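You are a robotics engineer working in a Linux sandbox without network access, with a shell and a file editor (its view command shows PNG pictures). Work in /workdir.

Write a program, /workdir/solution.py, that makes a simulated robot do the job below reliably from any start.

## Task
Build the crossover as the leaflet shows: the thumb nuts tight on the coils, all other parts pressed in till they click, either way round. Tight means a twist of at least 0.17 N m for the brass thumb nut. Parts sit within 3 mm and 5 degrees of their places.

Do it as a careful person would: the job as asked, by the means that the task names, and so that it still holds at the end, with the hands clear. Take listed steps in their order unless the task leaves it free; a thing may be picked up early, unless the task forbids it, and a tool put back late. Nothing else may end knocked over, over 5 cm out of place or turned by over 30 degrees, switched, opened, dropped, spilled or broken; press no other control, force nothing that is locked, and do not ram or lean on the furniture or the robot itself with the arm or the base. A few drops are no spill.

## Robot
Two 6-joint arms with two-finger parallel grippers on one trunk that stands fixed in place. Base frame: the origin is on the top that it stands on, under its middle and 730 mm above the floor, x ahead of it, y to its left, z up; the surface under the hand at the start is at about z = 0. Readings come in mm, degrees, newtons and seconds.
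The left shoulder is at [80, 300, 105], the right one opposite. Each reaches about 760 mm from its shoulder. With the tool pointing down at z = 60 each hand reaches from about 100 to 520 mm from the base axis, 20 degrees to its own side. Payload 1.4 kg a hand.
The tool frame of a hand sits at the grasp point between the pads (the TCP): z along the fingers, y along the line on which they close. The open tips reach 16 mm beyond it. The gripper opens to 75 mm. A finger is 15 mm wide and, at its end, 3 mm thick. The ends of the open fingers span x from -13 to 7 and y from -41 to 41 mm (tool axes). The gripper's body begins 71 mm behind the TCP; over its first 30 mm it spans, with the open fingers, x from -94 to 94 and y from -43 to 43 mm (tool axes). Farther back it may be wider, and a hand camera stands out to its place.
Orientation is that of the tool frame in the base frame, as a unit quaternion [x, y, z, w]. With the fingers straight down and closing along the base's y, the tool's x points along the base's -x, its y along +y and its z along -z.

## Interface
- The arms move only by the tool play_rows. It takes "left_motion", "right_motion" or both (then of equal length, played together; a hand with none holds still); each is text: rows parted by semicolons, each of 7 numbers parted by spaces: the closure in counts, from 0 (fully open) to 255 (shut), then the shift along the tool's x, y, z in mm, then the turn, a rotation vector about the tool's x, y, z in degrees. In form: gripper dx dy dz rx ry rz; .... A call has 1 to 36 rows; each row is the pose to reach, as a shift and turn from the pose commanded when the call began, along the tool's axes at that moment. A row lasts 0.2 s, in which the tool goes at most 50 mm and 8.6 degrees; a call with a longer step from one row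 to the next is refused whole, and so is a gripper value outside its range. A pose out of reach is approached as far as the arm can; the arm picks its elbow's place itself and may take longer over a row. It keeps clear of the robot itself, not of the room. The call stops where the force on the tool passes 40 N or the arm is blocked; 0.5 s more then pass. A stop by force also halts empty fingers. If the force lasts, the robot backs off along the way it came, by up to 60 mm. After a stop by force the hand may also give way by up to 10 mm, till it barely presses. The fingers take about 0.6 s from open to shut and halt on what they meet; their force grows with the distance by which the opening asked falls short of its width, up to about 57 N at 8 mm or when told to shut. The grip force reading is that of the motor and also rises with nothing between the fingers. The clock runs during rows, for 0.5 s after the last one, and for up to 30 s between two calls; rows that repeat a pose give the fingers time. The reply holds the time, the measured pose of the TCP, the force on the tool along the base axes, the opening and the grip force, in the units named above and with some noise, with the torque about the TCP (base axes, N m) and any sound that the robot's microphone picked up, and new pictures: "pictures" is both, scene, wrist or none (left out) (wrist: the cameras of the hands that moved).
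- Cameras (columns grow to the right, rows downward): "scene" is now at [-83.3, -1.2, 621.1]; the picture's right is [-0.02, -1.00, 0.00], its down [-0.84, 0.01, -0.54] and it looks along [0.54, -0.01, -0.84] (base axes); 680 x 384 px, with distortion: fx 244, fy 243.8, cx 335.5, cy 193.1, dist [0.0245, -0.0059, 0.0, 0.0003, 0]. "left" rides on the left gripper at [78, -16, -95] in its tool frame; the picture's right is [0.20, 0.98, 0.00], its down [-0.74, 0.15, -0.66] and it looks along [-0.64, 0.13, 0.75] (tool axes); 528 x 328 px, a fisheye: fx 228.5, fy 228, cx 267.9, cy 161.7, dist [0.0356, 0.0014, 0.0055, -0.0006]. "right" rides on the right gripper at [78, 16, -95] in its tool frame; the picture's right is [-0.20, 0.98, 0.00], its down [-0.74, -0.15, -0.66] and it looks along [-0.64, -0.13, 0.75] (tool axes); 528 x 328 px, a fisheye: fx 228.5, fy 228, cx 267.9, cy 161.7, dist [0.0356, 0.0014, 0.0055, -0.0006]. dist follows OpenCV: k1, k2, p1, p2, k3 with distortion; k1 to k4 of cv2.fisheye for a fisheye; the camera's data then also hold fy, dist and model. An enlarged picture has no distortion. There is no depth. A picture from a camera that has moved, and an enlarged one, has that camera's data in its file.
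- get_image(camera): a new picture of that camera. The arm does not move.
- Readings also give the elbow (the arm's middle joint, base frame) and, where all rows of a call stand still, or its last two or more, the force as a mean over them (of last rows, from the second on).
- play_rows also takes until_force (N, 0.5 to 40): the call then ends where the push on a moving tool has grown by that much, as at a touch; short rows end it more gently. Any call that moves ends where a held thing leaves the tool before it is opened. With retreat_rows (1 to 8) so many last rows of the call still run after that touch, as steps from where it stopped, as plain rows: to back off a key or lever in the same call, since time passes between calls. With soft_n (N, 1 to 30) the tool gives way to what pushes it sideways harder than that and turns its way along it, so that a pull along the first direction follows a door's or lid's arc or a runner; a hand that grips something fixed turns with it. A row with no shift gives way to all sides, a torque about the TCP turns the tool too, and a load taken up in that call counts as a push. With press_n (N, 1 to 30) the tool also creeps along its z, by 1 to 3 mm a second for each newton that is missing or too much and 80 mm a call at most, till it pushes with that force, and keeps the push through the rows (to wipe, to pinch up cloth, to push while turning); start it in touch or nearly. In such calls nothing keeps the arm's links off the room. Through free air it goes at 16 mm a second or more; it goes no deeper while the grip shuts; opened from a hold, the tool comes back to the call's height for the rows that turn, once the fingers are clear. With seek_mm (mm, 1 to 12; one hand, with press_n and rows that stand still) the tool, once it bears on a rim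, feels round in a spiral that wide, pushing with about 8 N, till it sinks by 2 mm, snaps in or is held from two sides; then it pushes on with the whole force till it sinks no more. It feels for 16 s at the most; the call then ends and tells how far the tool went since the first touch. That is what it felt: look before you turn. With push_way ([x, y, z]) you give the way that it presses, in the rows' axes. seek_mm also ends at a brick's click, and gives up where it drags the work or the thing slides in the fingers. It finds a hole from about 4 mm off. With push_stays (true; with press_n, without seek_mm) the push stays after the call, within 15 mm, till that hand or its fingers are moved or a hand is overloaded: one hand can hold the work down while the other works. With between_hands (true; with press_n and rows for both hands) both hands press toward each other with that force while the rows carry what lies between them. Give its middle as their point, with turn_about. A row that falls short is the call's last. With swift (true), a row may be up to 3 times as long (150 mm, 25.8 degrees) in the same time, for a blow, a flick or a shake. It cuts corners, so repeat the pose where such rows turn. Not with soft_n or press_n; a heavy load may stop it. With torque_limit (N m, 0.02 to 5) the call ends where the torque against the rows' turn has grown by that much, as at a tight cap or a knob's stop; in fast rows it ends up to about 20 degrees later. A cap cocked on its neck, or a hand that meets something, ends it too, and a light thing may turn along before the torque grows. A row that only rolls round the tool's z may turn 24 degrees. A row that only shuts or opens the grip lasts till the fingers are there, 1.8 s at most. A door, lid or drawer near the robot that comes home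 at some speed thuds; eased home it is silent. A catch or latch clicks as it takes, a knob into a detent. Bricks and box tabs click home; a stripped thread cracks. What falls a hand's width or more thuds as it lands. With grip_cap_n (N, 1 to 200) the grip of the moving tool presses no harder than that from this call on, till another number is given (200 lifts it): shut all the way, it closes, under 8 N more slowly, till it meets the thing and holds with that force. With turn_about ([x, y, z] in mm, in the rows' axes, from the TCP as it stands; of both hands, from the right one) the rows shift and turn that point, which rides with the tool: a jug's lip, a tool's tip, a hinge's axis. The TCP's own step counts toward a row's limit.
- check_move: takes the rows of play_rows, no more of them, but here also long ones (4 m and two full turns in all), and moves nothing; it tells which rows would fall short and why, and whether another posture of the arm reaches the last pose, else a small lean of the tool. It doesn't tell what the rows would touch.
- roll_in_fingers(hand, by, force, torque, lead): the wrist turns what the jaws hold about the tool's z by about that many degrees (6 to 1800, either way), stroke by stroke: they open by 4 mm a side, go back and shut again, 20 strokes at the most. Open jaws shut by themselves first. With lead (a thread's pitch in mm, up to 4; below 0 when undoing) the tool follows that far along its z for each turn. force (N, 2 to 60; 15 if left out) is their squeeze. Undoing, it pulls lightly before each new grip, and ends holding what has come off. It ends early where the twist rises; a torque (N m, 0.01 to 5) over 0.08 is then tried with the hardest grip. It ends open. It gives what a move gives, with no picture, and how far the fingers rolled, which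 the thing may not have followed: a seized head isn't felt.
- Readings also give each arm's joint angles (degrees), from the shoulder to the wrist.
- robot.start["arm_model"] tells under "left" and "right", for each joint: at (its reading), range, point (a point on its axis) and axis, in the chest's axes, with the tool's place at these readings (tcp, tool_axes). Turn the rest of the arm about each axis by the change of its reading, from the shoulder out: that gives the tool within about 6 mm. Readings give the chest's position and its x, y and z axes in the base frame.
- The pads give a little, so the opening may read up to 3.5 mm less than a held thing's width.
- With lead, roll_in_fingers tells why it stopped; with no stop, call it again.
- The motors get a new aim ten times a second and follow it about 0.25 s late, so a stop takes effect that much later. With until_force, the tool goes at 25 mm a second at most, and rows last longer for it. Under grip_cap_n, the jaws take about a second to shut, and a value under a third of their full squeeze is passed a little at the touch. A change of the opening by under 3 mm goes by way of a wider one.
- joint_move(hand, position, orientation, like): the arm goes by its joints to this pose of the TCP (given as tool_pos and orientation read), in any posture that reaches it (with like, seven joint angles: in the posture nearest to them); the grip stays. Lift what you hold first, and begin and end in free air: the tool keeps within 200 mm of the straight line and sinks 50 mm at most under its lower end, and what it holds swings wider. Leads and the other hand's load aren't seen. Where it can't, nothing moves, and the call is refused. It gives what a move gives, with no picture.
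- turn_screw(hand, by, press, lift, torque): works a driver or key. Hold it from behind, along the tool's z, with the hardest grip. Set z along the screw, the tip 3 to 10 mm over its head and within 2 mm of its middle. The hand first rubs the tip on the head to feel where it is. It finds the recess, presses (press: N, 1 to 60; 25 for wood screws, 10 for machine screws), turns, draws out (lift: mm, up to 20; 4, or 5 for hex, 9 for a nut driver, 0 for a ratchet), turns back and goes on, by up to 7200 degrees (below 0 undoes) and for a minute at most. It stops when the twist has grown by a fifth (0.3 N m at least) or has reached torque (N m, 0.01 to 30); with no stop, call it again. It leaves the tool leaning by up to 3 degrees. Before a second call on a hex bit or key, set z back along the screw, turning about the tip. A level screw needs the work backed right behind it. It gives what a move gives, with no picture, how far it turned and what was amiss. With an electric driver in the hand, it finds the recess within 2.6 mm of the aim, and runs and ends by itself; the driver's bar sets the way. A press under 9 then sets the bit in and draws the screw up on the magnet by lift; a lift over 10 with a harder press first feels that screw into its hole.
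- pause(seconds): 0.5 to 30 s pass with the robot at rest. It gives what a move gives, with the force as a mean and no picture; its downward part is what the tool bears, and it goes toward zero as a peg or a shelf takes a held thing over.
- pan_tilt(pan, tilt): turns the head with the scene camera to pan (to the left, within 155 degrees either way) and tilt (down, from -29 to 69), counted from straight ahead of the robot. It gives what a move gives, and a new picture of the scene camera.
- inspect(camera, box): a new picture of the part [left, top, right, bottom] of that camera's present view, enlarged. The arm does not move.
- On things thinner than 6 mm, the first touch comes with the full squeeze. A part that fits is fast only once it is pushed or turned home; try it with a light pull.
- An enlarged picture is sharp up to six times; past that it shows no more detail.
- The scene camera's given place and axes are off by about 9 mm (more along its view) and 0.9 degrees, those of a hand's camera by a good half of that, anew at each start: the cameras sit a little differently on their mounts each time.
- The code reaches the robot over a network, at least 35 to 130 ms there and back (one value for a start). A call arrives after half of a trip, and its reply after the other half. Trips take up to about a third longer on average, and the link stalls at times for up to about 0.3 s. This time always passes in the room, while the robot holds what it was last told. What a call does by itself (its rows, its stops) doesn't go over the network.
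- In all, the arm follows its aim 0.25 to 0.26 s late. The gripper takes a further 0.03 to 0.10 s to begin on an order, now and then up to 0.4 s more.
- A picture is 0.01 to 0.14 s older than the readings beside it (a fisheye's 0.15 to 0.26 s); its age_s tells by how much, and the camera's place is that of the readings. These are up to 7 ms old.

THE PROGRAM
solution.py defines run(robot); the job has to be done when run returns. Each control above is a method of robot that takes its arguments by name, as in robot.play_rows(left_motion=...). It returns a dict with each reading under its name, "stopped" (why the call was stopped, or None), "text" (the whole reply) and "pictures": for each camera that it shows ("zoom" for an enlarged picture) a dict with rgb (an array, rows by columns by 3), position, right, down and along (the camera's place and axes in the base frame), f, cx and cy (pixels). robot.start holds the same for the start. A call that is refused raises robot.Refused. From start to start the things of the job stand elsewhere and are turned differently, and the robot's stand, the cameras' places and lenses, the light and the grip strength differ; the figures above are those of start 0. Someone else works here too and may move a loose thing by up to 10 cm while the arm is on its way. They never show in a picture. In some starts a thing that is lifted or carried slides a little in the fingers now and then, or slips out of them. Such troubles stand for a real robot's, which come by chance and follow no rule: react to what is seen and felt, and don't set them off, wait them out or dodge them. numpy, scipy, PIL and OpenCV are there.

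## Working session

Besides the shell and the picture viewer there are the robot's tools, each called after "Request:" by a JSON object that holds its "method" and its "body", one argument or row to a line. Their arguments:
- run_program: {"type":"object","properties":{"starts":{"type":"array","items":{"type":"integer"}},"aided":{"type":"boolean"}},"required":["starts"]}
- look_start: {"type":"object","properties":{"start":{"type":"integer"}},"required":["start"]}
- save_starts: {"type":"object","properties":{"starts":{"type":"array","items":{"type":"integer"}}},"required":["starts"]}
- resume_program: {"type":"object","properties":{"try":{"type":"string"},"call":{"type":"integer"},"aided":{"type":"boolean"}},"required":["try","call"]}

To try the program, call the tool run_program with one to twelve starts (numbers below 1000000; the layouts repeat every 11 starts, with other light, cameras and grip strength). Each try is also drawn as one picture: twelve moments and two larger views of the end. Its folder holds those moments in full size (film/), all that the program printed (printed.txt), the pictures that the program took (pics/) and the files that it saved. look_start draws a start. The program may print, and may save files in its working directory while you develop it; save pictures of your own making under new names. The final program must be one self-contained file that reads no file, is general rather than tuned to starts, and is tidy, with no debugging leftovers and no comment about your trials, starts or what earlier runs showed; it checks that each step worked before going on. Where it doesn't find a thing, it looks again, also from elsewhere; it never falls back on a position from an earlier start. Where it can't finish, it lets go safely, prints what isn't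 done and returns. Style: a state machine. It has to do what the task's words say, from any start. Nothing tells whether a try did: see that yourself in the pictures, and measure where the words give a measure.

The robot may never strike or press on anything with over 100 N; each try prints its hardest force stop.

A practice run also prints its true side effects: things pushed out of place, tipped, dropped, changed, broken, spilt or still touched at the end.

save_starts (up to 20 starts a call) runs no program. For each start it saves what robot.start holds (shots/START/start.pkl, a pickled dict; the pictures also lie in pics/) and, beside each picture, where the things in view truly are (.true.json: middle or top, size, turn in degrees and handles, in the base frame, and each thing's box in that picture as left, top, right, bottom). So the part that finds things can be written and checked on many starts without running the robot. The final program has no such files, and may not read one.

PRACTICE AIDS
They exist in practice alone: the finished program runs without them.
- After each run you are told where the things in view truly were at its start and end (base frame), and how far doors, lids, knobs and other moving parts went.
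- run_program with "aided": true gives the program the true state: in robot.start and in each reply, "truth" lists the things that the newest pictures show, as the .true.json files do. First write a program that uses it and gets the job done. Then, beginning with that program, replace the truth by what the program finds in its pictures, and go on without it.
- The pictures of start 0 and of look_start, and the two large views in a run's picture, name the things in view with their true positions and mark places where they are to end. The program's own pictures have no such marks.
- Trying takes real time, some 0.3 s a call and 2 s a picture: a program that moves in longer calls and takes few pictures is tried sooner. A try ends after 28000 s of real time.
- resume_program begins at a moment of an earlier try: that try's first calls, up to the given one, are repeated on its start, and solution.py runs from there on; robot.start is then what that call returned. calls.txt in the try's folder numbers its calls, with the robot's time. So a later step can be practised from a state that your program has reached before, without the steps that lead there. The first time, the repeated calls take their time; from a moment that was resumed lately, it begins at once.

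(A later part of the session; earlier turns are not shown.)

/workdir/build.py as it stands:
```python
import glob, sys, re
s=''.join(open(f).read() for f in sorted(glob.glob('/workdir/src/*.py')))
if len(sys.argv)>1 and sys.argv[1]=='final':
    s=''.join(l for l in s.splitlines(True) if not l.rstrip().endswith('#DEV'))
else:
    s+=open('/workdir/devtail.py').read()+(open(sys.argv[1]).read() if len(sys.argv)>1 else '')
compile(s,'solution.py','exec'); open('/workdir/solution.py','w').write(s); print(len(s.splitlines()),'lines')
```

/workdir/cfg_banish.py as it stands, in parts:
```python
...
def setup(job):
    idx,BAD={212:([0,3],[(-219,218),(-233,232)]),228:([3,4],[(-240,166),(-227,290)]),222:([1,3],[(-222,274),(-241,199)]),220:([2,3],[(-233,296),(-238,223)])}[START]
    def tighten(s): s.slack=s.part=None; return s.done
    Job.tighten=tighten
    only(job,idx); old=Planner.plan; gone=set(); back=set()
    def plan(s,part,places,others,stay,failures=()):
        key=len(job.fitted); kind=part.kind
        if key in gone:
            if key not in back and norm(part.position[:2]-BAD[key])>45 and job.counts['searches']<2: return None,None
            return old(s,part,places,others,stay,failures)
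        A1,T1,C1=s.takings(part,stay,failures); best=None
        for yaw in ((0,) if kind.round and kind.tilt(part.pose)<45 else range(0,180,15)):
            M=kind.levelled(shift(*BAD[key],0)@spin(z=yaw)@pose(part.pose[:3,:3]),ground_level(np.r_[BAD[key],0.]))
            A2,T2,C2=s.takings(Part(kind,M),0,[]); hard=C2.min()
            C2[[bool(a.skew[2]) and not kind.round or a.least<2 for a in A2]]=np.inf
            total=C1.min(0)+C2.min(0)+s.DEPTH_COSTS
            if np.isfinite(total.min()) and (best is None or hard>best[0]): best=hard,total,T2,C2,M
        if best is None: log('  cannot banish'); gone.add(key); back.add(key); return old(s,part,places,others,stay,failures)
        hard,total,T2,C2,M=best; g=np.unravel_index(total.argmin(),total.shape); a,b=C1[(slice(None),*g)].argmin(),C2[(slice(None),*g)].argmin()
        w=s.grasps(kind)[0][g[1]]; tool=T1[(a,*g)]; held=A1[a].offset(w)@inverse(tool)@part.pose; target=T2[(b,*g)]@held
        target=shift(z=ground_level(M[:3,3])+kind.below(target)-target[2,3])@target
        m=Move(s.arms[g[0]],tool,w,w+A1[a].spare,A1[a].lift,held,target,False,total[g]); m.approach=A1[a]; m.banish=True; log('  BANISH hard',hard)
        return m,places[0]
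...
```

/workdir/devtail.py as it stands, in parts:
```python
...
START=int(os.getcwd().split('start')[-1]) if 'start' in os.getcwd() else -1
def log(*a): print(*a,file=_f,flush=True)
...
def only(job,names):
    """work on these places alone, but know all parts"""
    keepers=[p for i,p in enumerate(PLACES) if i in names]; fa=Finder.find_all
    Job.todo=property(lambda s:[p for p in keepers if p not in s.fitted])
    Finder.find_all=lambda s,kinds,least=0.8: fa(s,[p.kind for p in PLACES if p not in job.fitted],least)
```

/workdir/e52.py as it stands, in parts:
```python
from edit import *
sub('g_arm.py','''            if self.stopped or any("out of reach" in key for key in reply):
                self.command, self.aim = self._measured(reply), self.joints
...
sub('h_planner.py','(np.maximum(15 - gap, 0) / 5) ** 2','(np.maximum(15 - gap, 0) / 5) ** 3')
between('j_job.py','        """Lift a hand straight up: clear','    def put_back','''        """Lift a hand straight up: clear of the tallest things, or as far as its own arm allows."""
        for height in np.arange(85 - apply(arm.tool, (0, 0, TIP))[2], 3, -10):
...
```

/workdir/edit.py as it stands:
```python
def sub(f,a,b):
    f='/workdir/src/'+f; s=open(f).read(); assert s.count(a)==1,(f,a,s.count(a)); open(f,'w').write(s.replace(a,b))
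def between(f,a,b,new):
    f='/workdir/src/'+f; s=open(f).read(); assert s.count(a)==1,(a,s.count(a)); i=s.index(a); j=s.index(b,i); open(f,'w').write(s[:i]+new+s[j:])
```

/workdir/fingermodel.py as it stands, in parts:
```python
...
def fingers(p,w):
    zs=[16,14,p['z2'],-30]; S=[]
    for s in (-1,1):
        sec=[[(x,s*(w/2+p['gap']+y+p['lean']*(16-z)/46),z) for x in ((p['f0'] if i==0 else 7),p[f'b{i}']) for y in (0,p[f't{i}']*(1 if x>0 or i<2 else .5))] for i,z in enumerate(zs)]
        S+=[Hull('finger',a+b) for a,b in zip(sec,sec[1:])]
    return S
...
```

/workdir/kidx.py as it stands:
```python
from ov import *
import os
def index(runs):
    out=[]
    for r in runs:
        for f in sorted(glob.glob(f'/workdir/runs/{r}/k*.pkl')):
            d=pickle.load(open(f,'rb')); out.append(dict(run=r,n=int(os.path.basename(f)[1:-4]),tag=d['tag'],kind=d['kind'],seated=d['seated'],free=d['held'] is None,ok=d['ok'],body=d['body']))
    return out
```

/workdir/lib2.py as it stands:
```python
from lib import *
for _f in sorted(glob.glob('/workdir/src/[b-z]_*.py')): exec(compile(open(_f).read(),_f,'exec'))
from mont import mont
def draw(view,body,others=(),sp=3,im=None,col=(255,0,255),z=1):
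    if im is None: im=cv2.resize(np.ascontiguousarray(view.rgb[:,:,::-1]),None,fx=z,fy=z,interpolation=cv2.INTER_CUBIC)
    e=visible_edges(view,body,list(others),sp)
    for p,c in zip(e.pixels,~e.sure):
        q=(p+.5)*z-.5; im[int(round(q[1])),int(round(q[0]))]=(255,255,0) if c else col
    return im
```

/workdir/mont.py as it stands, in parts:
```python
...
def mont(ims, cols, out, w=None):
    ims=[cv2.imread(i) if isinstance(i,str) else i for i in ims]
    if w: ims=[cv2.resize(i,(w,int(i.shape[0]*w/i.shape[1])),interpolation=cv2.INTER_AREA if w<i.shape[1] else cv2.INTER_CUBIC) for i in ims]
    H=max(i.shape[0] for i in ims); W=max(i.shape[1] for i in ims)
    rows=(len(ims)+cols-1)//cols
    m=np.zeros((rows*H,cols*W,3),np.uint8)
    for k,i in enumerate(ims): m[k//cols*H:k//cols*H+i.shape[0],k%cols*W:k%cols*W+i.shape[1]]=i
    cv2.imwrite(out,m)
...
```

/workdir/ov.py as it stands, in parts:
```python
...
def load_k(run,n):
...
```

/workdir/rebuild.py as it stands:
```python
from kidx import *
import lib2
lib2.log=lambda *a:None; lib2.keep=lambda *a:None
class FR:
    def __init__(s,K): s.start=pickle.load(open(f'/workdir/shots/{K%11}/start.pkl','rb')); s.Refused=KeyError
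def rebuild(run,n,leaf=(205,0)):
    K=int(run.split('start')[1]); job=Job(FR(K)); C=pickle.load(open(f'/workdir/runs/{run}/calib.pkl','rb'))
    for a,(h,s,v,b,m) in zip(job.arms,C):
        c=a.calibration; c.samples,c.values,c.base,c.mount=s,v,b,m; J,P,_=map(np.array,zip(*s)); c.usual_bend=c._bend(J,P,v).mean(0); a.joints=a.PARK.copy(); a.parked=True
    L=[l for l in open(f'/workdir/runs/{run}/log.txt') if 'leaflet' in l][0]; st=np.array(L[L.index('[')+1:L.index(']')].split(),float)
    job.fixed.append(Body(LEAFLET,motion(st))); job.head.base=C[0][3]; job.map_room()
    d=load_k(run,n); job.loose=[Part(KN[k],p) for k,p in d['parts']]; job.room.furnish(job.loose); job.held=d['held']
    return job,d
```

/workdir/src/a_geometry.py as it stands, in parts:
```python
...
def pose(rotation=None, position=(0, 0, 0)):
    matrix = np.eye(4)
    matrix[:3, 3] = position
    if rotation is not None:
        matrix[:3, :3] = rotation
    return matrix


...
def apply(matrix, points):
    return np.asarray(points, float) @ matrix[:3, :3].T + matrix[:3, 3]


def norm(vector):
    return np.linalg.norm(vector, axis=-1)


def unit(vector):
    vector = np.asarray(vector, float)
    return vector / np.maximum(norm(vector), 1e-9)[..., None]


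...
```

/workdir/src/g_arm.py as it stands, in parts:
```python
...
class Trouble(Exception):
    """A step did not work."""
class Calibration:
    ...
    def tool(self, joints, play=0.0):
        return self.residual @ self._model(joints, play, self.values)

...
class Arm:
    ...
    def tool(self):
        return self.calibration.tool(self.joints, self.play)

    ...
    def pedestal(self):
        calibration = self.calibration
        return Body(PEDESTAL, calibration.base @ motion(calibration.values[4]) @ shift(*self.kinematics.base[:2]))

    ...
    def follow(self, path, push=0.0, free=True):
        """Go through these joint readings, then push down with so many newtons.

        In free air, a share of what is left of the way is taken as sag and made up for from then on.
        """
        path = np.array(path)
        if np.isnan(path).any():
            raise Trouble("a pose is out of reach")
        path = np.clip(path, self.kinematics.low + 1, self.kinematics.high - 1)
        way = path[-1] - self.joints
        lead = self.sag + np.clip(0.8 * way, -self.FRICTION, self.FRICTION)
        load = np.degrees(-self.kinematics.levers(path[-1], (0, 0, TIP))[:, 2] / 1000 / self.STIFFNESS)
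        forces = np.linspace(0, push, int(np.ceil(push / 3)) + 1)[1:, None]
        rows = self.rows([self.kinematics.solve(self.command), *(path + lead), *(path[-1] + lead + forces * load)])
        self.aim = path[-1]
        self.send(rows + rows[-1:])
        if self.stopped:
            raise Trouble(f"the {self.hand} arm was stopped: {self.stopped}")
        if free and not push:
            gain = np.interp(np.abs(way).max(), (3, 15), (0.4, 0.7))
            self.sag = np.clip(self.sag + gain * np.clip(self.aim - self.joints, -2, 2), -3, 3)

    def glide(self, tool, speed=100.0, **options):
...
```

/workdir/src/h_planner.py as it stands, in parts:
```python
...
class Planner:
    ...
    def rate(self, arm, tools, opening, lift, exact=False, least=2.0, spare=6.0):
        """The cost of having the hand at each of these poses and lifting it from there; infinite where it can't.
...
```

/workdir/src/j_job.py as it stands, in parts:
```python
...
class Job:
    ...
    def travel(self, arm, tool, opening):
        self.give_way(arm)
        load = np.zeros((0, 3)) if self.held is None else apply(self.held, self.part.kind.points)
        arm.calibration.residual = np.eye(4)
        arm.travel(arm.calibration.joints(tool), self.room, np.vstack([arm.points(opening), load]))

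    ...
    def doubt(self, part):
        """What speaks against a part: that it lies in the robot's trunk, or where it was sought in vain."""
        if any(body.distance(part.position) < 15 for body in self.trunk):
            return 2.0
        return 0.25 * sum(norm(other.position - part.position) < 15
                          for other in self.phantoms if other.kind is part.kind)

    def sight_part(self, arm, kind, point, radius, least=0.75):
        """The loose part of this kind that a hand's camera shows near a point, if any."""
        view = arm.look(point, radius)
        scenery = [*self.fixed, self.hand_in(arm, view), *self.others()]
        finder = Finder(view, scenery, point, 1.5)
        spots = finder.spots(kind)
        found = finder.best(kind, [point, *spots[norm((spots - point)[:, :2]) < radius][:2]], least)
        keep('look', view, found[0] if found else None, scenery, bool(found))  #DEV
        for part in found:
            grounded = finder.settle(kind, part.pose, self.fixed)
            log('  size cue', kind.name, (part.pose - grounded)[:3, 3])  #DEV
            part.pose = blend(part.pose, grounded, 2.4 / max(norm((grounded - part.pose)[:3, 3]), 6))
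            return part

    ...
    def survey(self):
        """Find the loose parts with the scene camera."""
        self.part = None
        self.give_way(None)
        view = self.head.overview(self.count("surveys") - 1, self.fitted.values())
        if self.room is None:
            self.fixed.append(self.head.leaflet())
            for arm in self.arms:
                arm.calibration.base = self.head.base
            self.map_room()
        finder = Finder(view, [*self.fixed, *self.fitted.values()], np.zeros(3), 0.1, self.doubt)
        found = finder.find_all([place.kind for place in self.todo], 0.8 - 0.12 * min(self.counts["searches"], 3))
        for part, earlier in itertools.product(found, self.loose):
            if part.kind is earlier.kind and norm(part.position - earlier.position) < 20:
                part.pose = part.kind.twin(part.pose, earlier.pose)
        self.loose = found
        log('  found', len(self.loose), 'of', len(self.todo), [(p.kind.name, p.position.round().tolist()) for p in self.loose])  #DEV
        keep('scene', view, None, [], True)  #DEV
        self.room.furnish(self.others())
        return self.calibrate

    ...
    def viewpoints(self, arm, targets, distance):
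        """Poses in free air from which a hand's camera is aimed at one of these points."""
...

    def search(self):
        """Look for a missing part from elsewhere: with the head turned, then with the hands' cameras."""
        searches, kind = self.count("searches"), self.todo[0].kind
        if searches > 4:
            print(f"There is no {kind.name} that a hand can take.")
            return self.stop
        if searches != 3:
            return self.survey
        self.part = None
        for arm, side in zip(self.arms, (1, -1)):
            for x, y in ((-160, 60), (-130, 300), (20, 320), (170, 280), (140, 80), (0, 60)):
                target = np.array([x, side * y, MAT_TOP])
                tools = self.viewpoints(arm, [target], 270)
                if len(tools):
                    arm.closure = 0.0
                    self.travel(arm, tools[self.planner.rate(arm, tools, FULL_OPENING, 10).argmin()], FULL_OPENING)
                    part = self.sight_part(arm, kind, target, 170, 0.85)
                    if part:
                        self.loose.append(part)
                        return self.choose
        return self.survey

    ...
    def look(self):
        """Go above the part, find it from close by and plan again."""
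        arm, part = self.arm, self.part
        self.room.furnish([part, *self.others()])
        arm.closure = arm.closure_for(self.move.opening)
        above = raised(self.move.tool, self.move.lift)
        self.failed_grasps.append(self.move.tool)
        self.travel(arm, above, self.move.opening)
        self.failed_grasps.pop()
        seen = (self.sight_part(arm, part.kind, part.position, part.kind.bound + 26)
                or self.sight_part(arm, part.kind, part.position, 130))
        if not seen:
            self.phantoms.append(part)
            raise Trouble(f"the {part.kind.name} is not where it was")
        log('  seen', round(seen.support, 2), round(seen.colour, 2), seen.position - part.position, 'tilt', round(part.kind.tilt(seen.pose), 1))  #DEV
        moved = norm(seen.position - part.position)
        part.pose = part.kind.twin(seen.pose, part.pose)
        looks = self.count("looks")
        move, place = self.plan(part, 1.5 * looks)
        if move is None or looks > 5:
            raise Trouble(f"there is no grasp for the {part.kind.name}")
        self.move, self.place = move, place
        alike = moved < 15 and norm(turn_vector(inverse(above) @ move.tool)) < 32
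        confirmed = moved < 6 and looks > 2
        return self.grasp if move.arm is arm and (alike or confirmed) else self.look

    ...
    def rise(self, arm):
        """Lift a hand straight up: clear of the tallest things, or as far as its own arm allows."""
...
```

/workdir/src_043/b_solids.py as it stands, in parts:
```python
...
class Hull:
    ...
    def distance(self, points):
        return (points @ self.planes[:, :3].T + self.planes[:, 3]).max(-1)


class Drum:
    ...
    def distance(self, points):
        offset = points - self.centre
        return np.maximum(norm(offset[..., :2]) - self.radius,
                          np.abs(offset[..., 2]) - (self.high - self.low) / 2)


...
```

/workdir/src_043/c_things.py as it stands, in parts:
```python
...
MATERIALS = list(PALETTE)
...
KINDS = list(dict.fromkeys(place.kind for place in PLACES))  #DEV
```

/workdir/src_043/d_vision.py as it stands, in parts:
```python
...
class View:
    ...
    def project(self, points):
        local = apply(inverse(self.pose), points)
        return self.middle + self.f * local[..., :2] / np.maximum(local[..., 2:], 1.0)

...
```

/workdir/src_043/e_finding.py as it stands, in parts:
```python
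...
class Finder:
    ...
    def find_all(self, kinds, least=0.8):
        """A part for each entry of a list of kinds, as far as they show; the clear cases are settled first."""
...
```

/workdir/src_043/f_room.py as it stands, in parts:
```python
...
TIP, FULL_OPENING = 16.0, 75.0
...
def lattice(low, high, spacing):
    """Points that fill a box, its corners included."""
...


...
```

View /workdir/v/m.png

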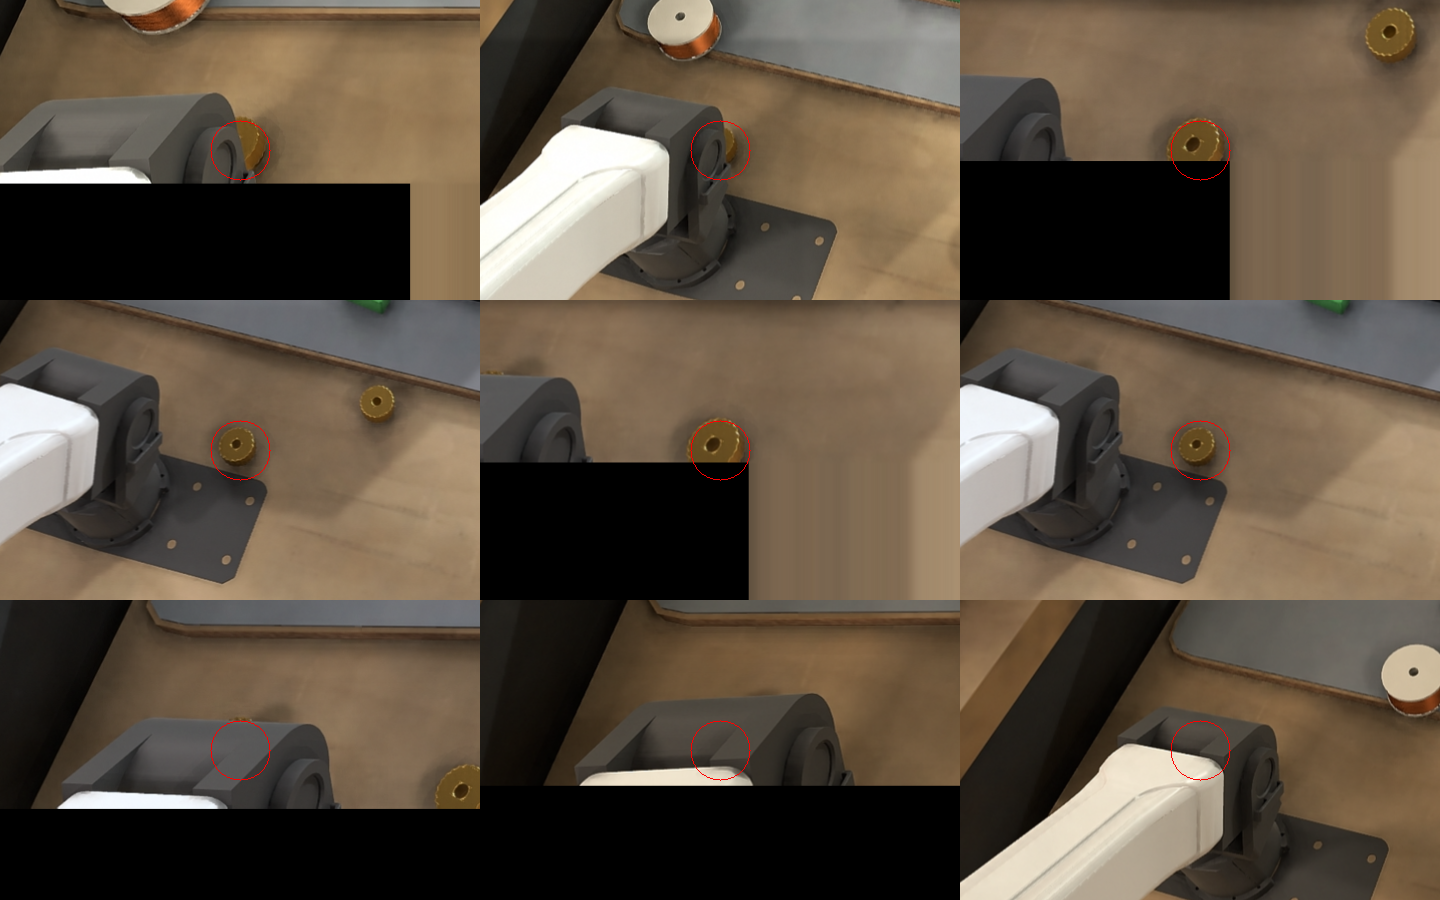

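```bash
cd /workdir && cat > e53.py <<'E'
from edit import *
between('j_job.py','        """What speaks against a part:','    def sight_part','''        """What speaks against a part: that it could be a bit of the robot's trunk, or was sought there in vain."""
        gap = min(body.distance(part.position) for body in self.trunk)
        if gap < (15 if MATERIALS.index("black") in part.kind.colours else 0):
            return 2.0
        in_vain = sum(norm(other.position - part.position) < 15 for other in self.phantoms if other.kind is part.kind)
        return 0.25 * in_vain + 0.25 * (gap < 15)

''')
sub('j_job.py','''        found = finder.find_all([place.kind for place in self.todo], 0.8 - 0.12 * min(self.counts["searches"], 3))
''','''        least = np.interp(self.counts["searches"], (0, 1, 3, 5), (0.8, 0.68, 0.56, 0.44))
        found = finder.find_all([place.kind for place in self.todo], least)
''')
between('j_job.py','        if searches > 4:','                tools = self.viewpoints(arm, [target], 270)','''        if searches > 8:
            print(f"There is no {kind.name} that a hand can take.")
            return self.stop
        if searches % 3:
            return self.survey
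        self.part = None
        for arm, side in zip(self.arms, (1, -1)):
            spots = np.multiply([(-160, 60), (-130, 300), (20, 320), (170, 280), (140, 80), (0, 60)], (1, side))
            for spot in (apply(arm.pedestal.pose, 75 * X)[:2], *spots):
                target = np.r_[spot, MAT_TOP]
''')
sub('j_job.py','''            self.phantoms.append(part)
            raise''','''            self.loose.remove(part)
            self.phantoms.append(part)
            if self.counts["searches"]:
                self.rise(arm)
                return self.search
            raise''')
sub('g_arm.py','''        if self.stopped:
            raise Trouble(f"the {self.hand} arm was stopped: {self.stopped}")
        if free and not push:
''','''        if self.stopped:
            short = norm((self.kinematics.tool(path[-1]) - self.kinematics.tool(self.joints))[:3, 3])
            if self.stopped != "out of reach" or short > 12:
                raise Trouble(f"the {self.hand} arm was stopped: {self.stopped}")
        elif free and not push:
''')
E
python e53.py; export OMP_NUM_THREADS=1
cat > t5.py <<'E'
from rebuild import *
print([(k.name,[MATERIALS[c] for c in k.colours]) for k in KINDS])
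for run in ('047_start212','047_start228','047_start220'):
    job,d=rebuild(run,5)
    for arm in job.arms:
        t=np.r_[apply(arm.pedestal.pose,75*X)[:2],MAT_TOP]; T=job.viewpoints(arm,[t],270); c=job.planner.rate(arm,T,75,10)
        print(run,arm.hand,t,len(T),len(T) and ((T[c.argmin()]@arm.calibration.mount)[:3,3],c.min()))
print(job.trunk[1].distance(job.trunk[1].pose[:3,3]+(0,80,10)),job.trunk[1].distance(job.trunk[1].pose[:3,3]+(45,0,10)))
E
python t5.py
python - <<'E'
s=open('/workdir/cfg_banish.py').read()
i=s.index('    idx,BAD='); j=s.index('    only(job,idx)')
s=s[:i]+'''    idx,BAD={212:([3],[(-233,232)]),228:([3],[(-238,166)]),215:([10],[(-222,-335)]),220:([2],[(-233,296)])}[START]
    Job.carry=lambda s: log('GOT IT')
    global clock
    def clock(job):
        if _S['t']>270: raise SystemExit
        return f"t={_S['t']:.0f}"
'''+s[j:]
s=s.replace(" and job.counts['searches']<2","")
s=s.replace("if _S['t']>270: raise SystemExit","if _S['t']>270 and not _S.get('cut'): _S['cut']=1; raise TimeoutError")
s+='''    jr=Job.run
    def capped(s):
        try: jr(s)
        except TimeoutError: log('CAPPED')
    Job.run=capped
'''
open('/workdir/cfg_banish.py','w').write(s)
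E
python build.py cfg_banish.py
```

```text
[('large coil', ['copper', 'white']), ('medium coil', ['copper', 'white']), ('small coil', ['copper', 'white']), ('thumb nut', ['brass']), ('resistor', ['white']), ('terminal block', ['green']), ('fuse', ['orange']), ('black capacitor', ['black']), ('red capacitor', ['red']), ('blue capacitor', ['blue']), ('yellow capacitor', ['yellow'])]
047_start212 left [-227.    238.83  -11.1 ] 0 0
047_start212 right [-223.63 -366.47  -11.1 ] 0 0
047_start228 left [-215.98  234.2   -11.1 ] 0 0
047_start228 right [-229.81 -364.81  -11.1 ] 0 0
047_start220 left [-231.39  237.84  -11.1 ] 0 0
047_start220 right [-216.53 -361.39  -11.1 ] 0 0
-9.985605887833186 -8.886286028593624
2592 lines
```

```bash
cd /workdir && export OMP_NUM_THREADS=1; cat > t5.py <<'E'
from rebuild import *
for run in ('047_start228','047_start220'):
    job,d=rebuild(run,5)
    for arm in job.arms:
      for off,dist in ((75,200),(75,170),(100,270),(100,220),(100,180),(125,270),(125,220)):
        t=np.r_[apply(arm.pedestal.pose,off*X)[:2],MAT_TOP]; T=job.viewpoints(arm,[t],dist); c=job.planner.rate(arm,T,75,10)
        print(run,arm.hand,off,dist,len(T),len(T) and ((T[c.argmin()]@arm.calibration.mount)[:3,3]-arm.pedestal.pose[:3,3],c.min().round(1)))
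ims=[]
for n in range(22,30):
    d=load_k('047_start220',n); v=d['view']; im=np.ascontiguousarray(v.rgb[:,:,::-1]); c=v.project((-233,296,-11)); cv2.circle(im,tuple(int(x) for x in np.clip(c,-999,9999)),25,(0,0,255)); ims.append(cv2.resize(im,(360,360)))
mont(ims,4,'v/m.png')
E
python t5.py
```

```text
047_start228 left 75 200 0 0
047_start228 left 75 170 0 0
047_start228 left 100 270 0 0
047_start228 left 100 220 0 0
047_start228 left 100 180 0 0
047_start228 left 125 270 0 0
047_start228 left 125 220 3 (array([171.52, -93.08, 206.22]), np.float64(0.1))
047_start228 right 75 200 0 0
047_start228 right 75 170 0 0
047_start228 right 100 270 0 0
047_start228 right 100 220 0 0
047_start228 right 100 180 0 0
047_start228 right 125 270 0 0
047_start228 right 125 220 0 0
047_start220 left 75 200 0 0
047_start220 left 75 170 0 0
047_start220 left 100 270 0 0
047_start220 left 100 220 0 0
047_start220 left 100 180 0 0
047_start220 left 125 270 0 0
047_start220 left 125 220 1 (array([201.27, -73.95, 207.2 ]), np.float64(6.9))
047_start220 right 75 200 0 0
047_start220 right 75 170 0 0
047_start220 right 100 270 0 0
047_start220 right 100 220 0 0
047_start220 right 100 180 0 0
047_start220 right 125 270 0 0
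047_start220 right 125 220 1 (array([169.69,  95.42, 209.71]), np.float64(0.2))
```

View /workdir/v/m.png

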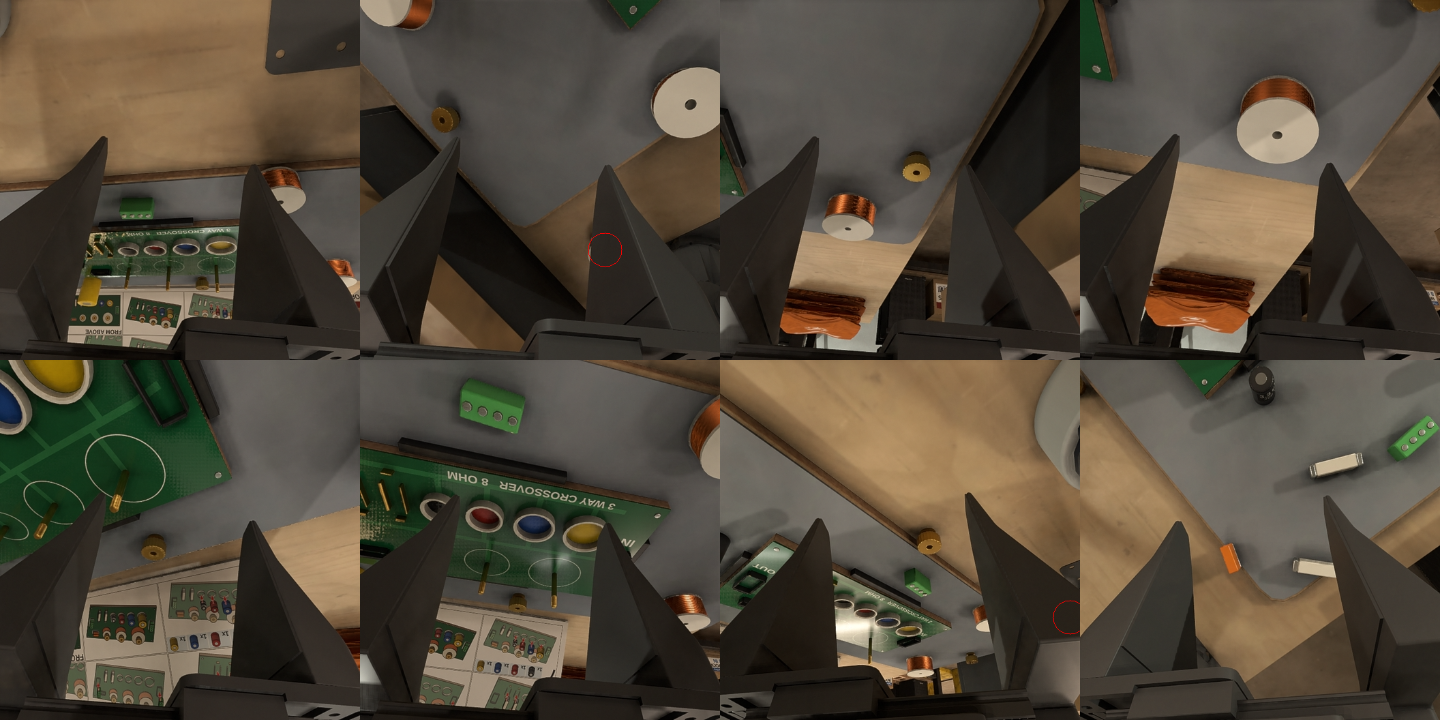

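```bash
cd /workdir && export OMP_NUM_THREADS=1; cat > e54.py <<'E'
from edit import *
sub('j_job.py','in part.kind.colours else 0)','in part.kind.colours else -6)')
between('j_job.py','                tools = self.viewpoints(arm, [target], 270)','                    part = self.sight_part(arm, kind, target','''                tool = self.lookout(arm, target)
                if tool is not None:
                    arm.closure = 0.0
                    self.travel(arm, tool, FULL_OPENING)
''')
sub('j_job.py','''    def search(self):''','''    def lookout(self, arm, target):
        """A pose, if there is one, from which a hand's camera sees a point clear of the fingers."""
        tools = self.viewpoints(arm, target + lattice((-100, -100, 0), (100, 100, 0), 50), 270)
        if len(tools):
            sights = unit((inverse(tools @ arm.calibration.mount) @ np.r_[target, 1])[:, :3])
            costs = self.planner.rate(arm, tools, FULL_OPENING, 10) + 20 * norm(sights - (0, -0.25, 0.97)) ** 2
            return tools[costs.argmin()]

    def search(self):''')
E
python e54.py; cat > t5.py <<'E'
from rebuild import *
for run in ('047_start228','047_start220'):
    job,d=rebuild(run,5)
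    for arm,side in zip(job.arms,(1,-1)):
        spots = np.multiply([(-160, 60), (-130, 300), (20, 320), (170, 280), (140, 80), (0, 60)], (1, side))
        for spot in (apply(arm.pedestal.pose, 75 * X)[:2], *spots):
            t=np.r_[spot,MAT_TOP]; T=job.lookout(arm,t); C=T@arm.calibration.mount
            print(run[-3:],arm.hand,spot.round(),C[:3,3].round(),unit(apply(inverse(C),t)),round(norm(C[:3,3]-t)),job.planner.rate(arm,T[None],75,10))
E
python t5.py; python build.py cfg_banish.py
```

```text
228 left [-216.  234.] [-248.  176.  163.] [ 0.09 -0.48  0.87] 186 [0.15]
228 left [-160   60] [-243.  168.  163.] [-0.02 -0.21  0.98] 221 [0.11]
228 left [-130  300] [-212.  192.  163.] [ 0.04 -0.2   0.98] 221 [0.11]
228 left [ 20 320] [-62. 212. 163.] [ 0.04 -0.2   0.98] 221 [0.11]
228 left [170 280] [ 42. 226. 163.] [-0.07 -0.2   0.98] 223 [0.12]
228 left [140  80] [ 57. 188. 163.] [-0.02 -0.21  0.98] 221 [0.27]
228 left [ 0 60] [-83. 168. 163.] [-0.02 -0.21  0.98] 221 [0.11]
228 right [-230. -365.] [-146. -287.  226.] [-0.41  0.05  0.91] 263 [1.54]
228 right [-160  -60] [-241. -169.  163.] [ 0.02 -0.21  0.98] 221 [0.11]
228 right [-130 -300] [-214. -193.  163.] [-0.04 -0.2   0.98] 221 [0.15]
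228 right [  20 -320] [ -61. -429.  163.] [ 0.02 -0.21  0.98] 221 [0.11]
228 right [ 170 -280] [  -9. -228.  163.] [ 0.17 -0.07  0.98] 255 [0.12]
228 right [140 -80] [ 122. -191.  203.] [-0.01 -0.25  0.97] 242 [1.48]
228 right [  0 -60] [ -81. -169.  163.] [ 0.02 -0.21  0.98] 221 [0.13]
220 left [-231.  238.] [-145.  159.  226.] [0.41 0.05 0.91] 264 [1.53]
220 left [-160   60] [-244.  168.  162.] [-0.02 -0.21  0.98] 221 [0.11]
220 left [-130  300] [-213.  191.  162.] [ 0.04 -0.2   0.98] 221 [0.12]
220 left [ 20 320] [-63. 211. 162.] [ 0.04 -0.2   0.98] 221 [0.11]
220 left [170 280] [ -9. 226. 162.] [-0.17 -0.07  0.98] 255 [0.12]
220 left [140  80] [-14. 115. 162.] [-0.03 -0.14  0.99] 235 [0.31]
220 left [ 0 60] [-84. 168. 162.] [-0.02 -0.21  0.98] 221 [0.11]
220 right [-217. -361.] [-189. -218.  163.] [-0.35 -0.22  0.91] 227 [0.28]
220 right [-160  -60] [-241. -169.  163.] [ 0.02 -0.21  0.98] 221 [0.11]
220 right [-130 -300] [-211. -409.  163.] [ 0.02 -0.21  0.98] 221 [0.11]
220 right [  20 -320] [ -61. -429.  163.] [ 0.02 -0.21  0.98] 221 [0.11]
220 right [ 170 -280] [  41. -229.  163.] [ 0.08 -0.2   0.98] 223 [0.19]
220 right [140 -80] [ -38. -185.  163.] [0. 0. 1.] 270 [0.11]
220 right [  0 -60] [ -81. -169.  163.] [ 0.02 -0.21  0.98] 221 [0.11]
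2600 lines
```

Request:
{"method": "run_program", "body": {
  "starts": [212,228,215,220]
}}

```text
start 212: the program ran to its end; ended at 214 s after 140 calls; force stops 0; side effects: none; picture: runs/048_start212/film.png
truly, at the start (base frame, mm): large copper coil middle [503.0, 400.0, 26.0], turned 0.0 degrees; medium copper coil middle [208.0, 365.0, 24.0], turned -57.0 degrees; small copper coil middle [454.0, 326.0, 22.0], turned -177.0 degrees; brass thumb nut middle [472.0, 41.0, 21.0], turned -143.0 degrees; brass thumb nut middle [503.0, 270.0, 21.0], turned 113.0 degrees; brass thumb nut middle [471.0, 163.0, 21.0], turned -111.0 degrees; ceramic resistor middle [373.0, -201.0, 20.0], turned -118.0 degrees; ceramic resistor middle [254.0, -299.0, 20.0], turned 12.0 degrees; green terminal block middle [208.0, -11.0, 21.0], turned -85.0 degrees; green terminal block middle [220.0, -128.0, 21.0], turned -171.0 degrees; orange blade fuse middle [406.0, -151.0, 22.0], turned -3.0 degrees; yellow can capacitor middle [234.0, 51.0, 34.0], turned 1.0 degrees; blue can capacitor middle [501.0, -108.0, 31.0], turned -15.0 degrees; red can capacitor middle [553.0, -221.0, 18.0], turned 149.0 degrees; black can capacitor middle [510.0, -235.0, 26.0], turned 86.0 degrees; circuit board middle [357.0, 65.0, 38.0], turned -90.0 degrees
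truly, at the end (base frame, mm): large copper coil middle [503.0, 400.0, 26.0], turned 0.0 degrees; medium copper coil middle [208.0, 365.0, 24.0], turned -57.0 degrees; small copper coil middle [454.0, 326.0, 22.0], turned -177.0 degrees; brass thumb nut middle [472.0, 41.0, 21.0], turned -143.0 degrees; brass thumb nut middle [503.0, 270.0, 21.0], turned 113.0 degrees; brass thumb nut middle [111.0, 319.0, 10.0], turned 74.0 degrees; ceramic resistor middle [373.0, -201.0, 20.0], turned -118.0 degrees; ceramic resistor middle [254.0, -299.0, 20.0], turned 12.0 degrees; green terminal block middle [208.0, -11.0, 21.0], turned -85.0 degrees; green terminal block middle [220.0, -128.0, 21.0], turned -171.0 degrees; orange blade fuse middle [406.0, -151.0, 22.0], turned -3.0 degrees; yellow can capacitor middle [234.0, 51.0, 34.0], turned 1.0 degrees; blue can capacitor middle [501.0, -108.0, 31.0], turned -15.0 degrees; red can capacitor middle [553.0, -221.0, 18.0], turned 149.0 degrees; black can capacitor middle [510.0, -235.0, 26.0], turned 86.0 degrees; cable reeler crank middle [306.0, 680.0, 312.0], turned to 0.0 degrees (shut 0.0, open 360.0)
truly, parts that move: flight case left latch turns from 0 (shut) to 70 (open) degrees: 0 at the start, 0 to 0 on the way, 0 at the end; cable reeler crank turns from 0 (shut) to 360 (open) degrees: 0 at the start, 0 to 0 on the way, 0 at the end
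grasp: the fingers are 0 mm apart on a part 25 mm wide
There is no thumb nut that a hand can take.
Not done: the thumb nut at (40, 85) is not fitted.

start 228: the program ran to its end; ended at 126 s after 77 calls; force stops 0; side effects: xo nut1 is still touched; picture: runs/048_start228/film.png
truly, at the start (base frame, mm): large copper coil middle [536.0, 355.0, 23.0], turned -148.0 degrees; medium copper coil middle [356.0, 359.0, 24.0], turned 104.0 degrees; small copper coil middle [280.0, 423.0, 22.0], turned -140.0 degrees; brass thumb nut middle [165.0, 143.0, 10.0], turned -48.0 degrees; brass thumb nut middle [181.0, 39.0, 11.0], turned 94.0 degrees; brass thumb nut middle [437.0, 423.0, 21.0], turned 170.0 degrees; ceramic resistor middle [231.0, -215.0, 20.0], turned 50.0 degrees; ceramic resistor middle [568.0, -192.0, 9.0], turned -174.0 degrees; green terminal block middle [248.0, 179.0, 21.0], turned 171.0 degrees; green terminal block middle [247.0, 5.0, 21.0], turned -4.0 degrees; orange blade fuse middle [549.0, -265.0, 5.0], turned -132.0 degrees; yellow can capacitor middle [426.0, -327.0, 23.0], turned -50.0 degrees; blue can capacitor middle [245.0, -281.0, 31.0], turned -178.0 degrees; red can capacitor middle [475.0, -116.0, 29.0], turned 0.0 degrees; black can capacitor middle [341.0, -323.0, 15.0], turned -31.0 degrees; circuit board middle [357.0, 65.0, 38.0], turned -90.0 degrees
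truly, at the end (base frame, mm): large copper coil middle [536.0, 355.0, 23.0], turned -148.0 degrees; medium copper coil middle [356.0, 359.0, 24.0], turned 104.0 degrees; small copper coil middle [280.0, 423.0, 22.0], turned -140.0 degrees; brass thumb nut middle [165.0, 143.0, 10.0], turned -49.0 degrees; brass thumb nut middle [118.0, 230.0, 59.0], turned 49.0 degrees; brass thumb nut middle [437.0, 423.0, 21.0], turned 170.0 degrees; ceramic resistor middle [231.0, -215.0, 20.0], turned 50.0 degrees; ceramic resistor middle [568.0, -192.0, 9.0], turned -174.0 degrees; green terminal block middle [248.0, 179.0, 21.0], turned 171.0 degrees; green terminal block middle [247.0, 5.0, 21.0], turned -4.0 degrees; orange blade fuse middle [549.0, -265.0, 5.0], turned -132.0 degrees; yellow can capacitor middle [426.0, -327.0, 23.0], turned -50.0 degrees; blue can capacitor middle [245.0, -281.0, 31.0], turned -178.0 degrees; red can capacitor middle [475.0, -116.0, 29.0], turned 0.0 degrees; black can capacitor middle [341.0, -323.0, 15.0], turned -31.0 degrees; circuit board middle [357.0, 65.0, 38.0], turned -90.0 degrees
truly, parts that move: flight case left latch turns from 0 (shut) to 70 (open) degrees: 0 at the start, 0 to 0 on the way, 0 at the end; cable reeler crank turns from 0 (shut) to 360 (open) degrees: 0 at the start, 0 to 0 on the way, 0 at the end
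Not done: the thumb nut at (40, 85) is not fitted.

start 215: the program ran to its end; ended at 275 s after 181 calls; force stops 0; side effects: none; picture: runs/048_start215/film.png
truly, at the start (base frame, mm): large copper coil middle [194.0, 241.0, 26.0], turned 16.0 degrees; medium copper coil middle [451.0, 395.0, 24.0], turned 25.0 degrees; small copper coil middle [486.0, 198.0, 22.0], turned 158.0 degrees; brass thumb nut middle [313.0, 384.0, 21.0], turned 18.0 degrees; brass thumb nut middle [242.0, 75.0, 21.0], turned 66.0 degrees; brass thumb nut middle [155.0, 87.0, 10.0], turned 27.0 degrees; ceramic resistor middle [547.0, -172.0, 9.0], turned 20.0 degrees; ceramic resistor middle [180.0, -15.0, 16.0], turned -101.0 degrees; green terminal block middle [296.0, -333.0, 8.0], turned 45.0 degrees; green terminal block middle [140.0, -219.0, 10.0], turned 134.0 degrees; orange blade fuse middle [197.0, -239.0, 22.0], turned -78.0 degrees; yellow can capacitor middle [443.0, -254.0, 34.0], turned -164.0 degrees; blue can capacitor middle [569.0, -263.0, 20.0], turned 127.0 degrees; red can capacitor middle [359.0, -187.0, 29.0], turned -54.0 degrees; black can capacitor middle [268.0, -247.0, 26.0], turned 43.0 degrees; circuit board middle [357.0, 65.0, 38.0], turned -90.0 degrees
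truly, at the end (base frame, mm): large copper coil middle [194.0, 241.0, 26.0], turned 16.0 degrees; medium copper coil middle [451.0, 395.0, 24.0], turned 25.0 degrees; small copper coil middle [486.0, 198.0, 22.0], turned 158.0 degrees; brass thumb nut middle [313.0, 384.0, 21.0], turned 18.0 degrees; brass thumb nut middle [242.0, 75.0, 21.0], turned 66.0 degrees; brass thumb nut middle [155.0, 87.0, 10.0], turned 27.0 degrees; ceramic resistor middle [547.0, -172.0, 9.0], turned 20.0 degrees; ceramic resistor middle [180.0, -15.0, 16.0], turned -101.0 degrees; green terminal block middle [296.0, -333.0, 8.0], turned 45.0 degrees; green terminal block middle [140.0, -219.0, 10.0], turned 134.0 degrees; orange blade fuse middle [232.0, -65.0, 22.0], turned -165.0 degrees; yellow can capacitor middle [443.0, -254.0, 34.0], turned -164.0 degrees; blue can capacitor middle [569.0, -263.0, 20.0], turned 127.0 degrees; red can capacitor middle [359.0, -187.0, 29.0], turned -54.0 degrees; black can capacitor middle [268.0, -247.0, 26.0], turned 42.0 degrees; cable reeler crank middle [306.0, 680.0, 312.0], turned to 0.0 degrees (shut 0.0, open 360.0)
truly, parts that move: flight case left latch turns from 0 (shut) to 70 (open) degrees: 0 at the start, 0 to 0 on the way, 0 at the end; cable reeler crank turns from 0 (shut) to 360 (open) degrees: 0 at the start, 0 to 0 on the way, 0 at the end
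grasp: the fuse does not show where it should

start 220: the program ran to its end; ended at 215 s after 135 calls; force stops 0; side effects: none; picture: runs/048_start220/film.png
truly, at the start (base frame, mm): large copper coil middle [439.0, 339.0, 26.0], turned 177.0 degrees; medium copper coil middle [209.0, 220.0, 24.0], turned -47.0 degrees; small copper coil middle [195.0, 306.0, 22.0], turned -26.0 degrees; brass thumb nut middle [339.0, 392.0, 21.0], turned -101.0 degrees; brass thumb nut middle [177.0, 25.0, 10.0], turned -119.0 degrees; brass thumb nut middle [484.0, 120.0, 21.0], turned -150.0 degrees; ceramic resistor middle [330.0, -224.0, 20.0], turned -116.0 degrees; ceramic resistor middle [256.0, -291.0, 20.0], turned -137.0 degrees; green terminal block middle [227.0, 68.0, 21.0], turned -5.0 degrees; green terminal block middle [396.0, -250.0, 21.0], turned 93.0 degrees; orange blade fuse middle [195.0, -229.0, 22.0], turned -110.0 degrees; yellow can capacitor middle [478.0, -97.0, 34.0], turned 41.0 degrees; blue can capacitor middle [558.0, -261.0, 20.0], turned 65.0 degrees; red can capacitor middle [493.0, -226.0, 29.0], turned 13.0 degrees; black can capacitor middle [323.0, -125.0, 26.0], turned 7.0 degrees; circuit board middle [357.0, 65.0, 38.0], turned -90.0 degrees
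truly, at the end (base frame, mm): large copper coil middle [439.0, 339.0, 26.0], turned 177.0 degrees; medium copper coil middle [208.0, 220.0, 24.0], turned -48.0 degrees; brass thumb nut middle [339.0, 392.0, 21.0], turned -101.0 degrees; brass thumb nut middle [177.0, 25.0, 10.0], turned -119.0 degrees; brass thumb nut middle [484.0, 120.0, 21.0], turned -150.0 degrees; ceramic resistor middle [330.0, -224.0, 20.0], turned -116.0 degrees; ceramic resistor middle [256.0, -291.0, 20.0], turned -137.0 degrees; green terminal block middle [227.0, 68.0, 21.0], turned -5.0 degrees; green terminal block middle [396.0, -250.0, 21.0], turned 93.0 degrees; orange blade fuse middle [195.0, -229.0, 22.0], turned -110.0 degrees; yellow can capacitor middle [478.0, -97.0, 34.0], turned 41.0 degrees; blue can capacitor middle [558.0, -261.0, 20.0], turned 65.0 degrees; red can capacitor middle [493.0, -226.0, 29.0], turned 13.0 degrees; black can capacitor middle [323.0, -125.0, 26.0], turned 7.0 degrees; cable reeler crank middle [306.0, 680.0, 312.0], turned to 0.0 degrees (shut 0.0, open 360.0); circuit board middle [357.0, 65.0, 38.0], turned -90.0 degrees
truly, parts that move: flight case left latch turns from 0 (shut) to 70 (open) degrees: 0 at the start, 0 to 0 on the way, 0 at the end; cable reeler crank turns from 0 (shut) to 360 (open) degrees: 0 at the start, 0 to 0 on the way, 0 at the end
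grasp: the left arm was stopped: stopped in row 3 (left hand): the arm was blocked (forearm on something outside); the commanded pose is now the measured one
There is no small coil that a hand can take.
Not done: the small coil at (40, -60) is not fitted.
```

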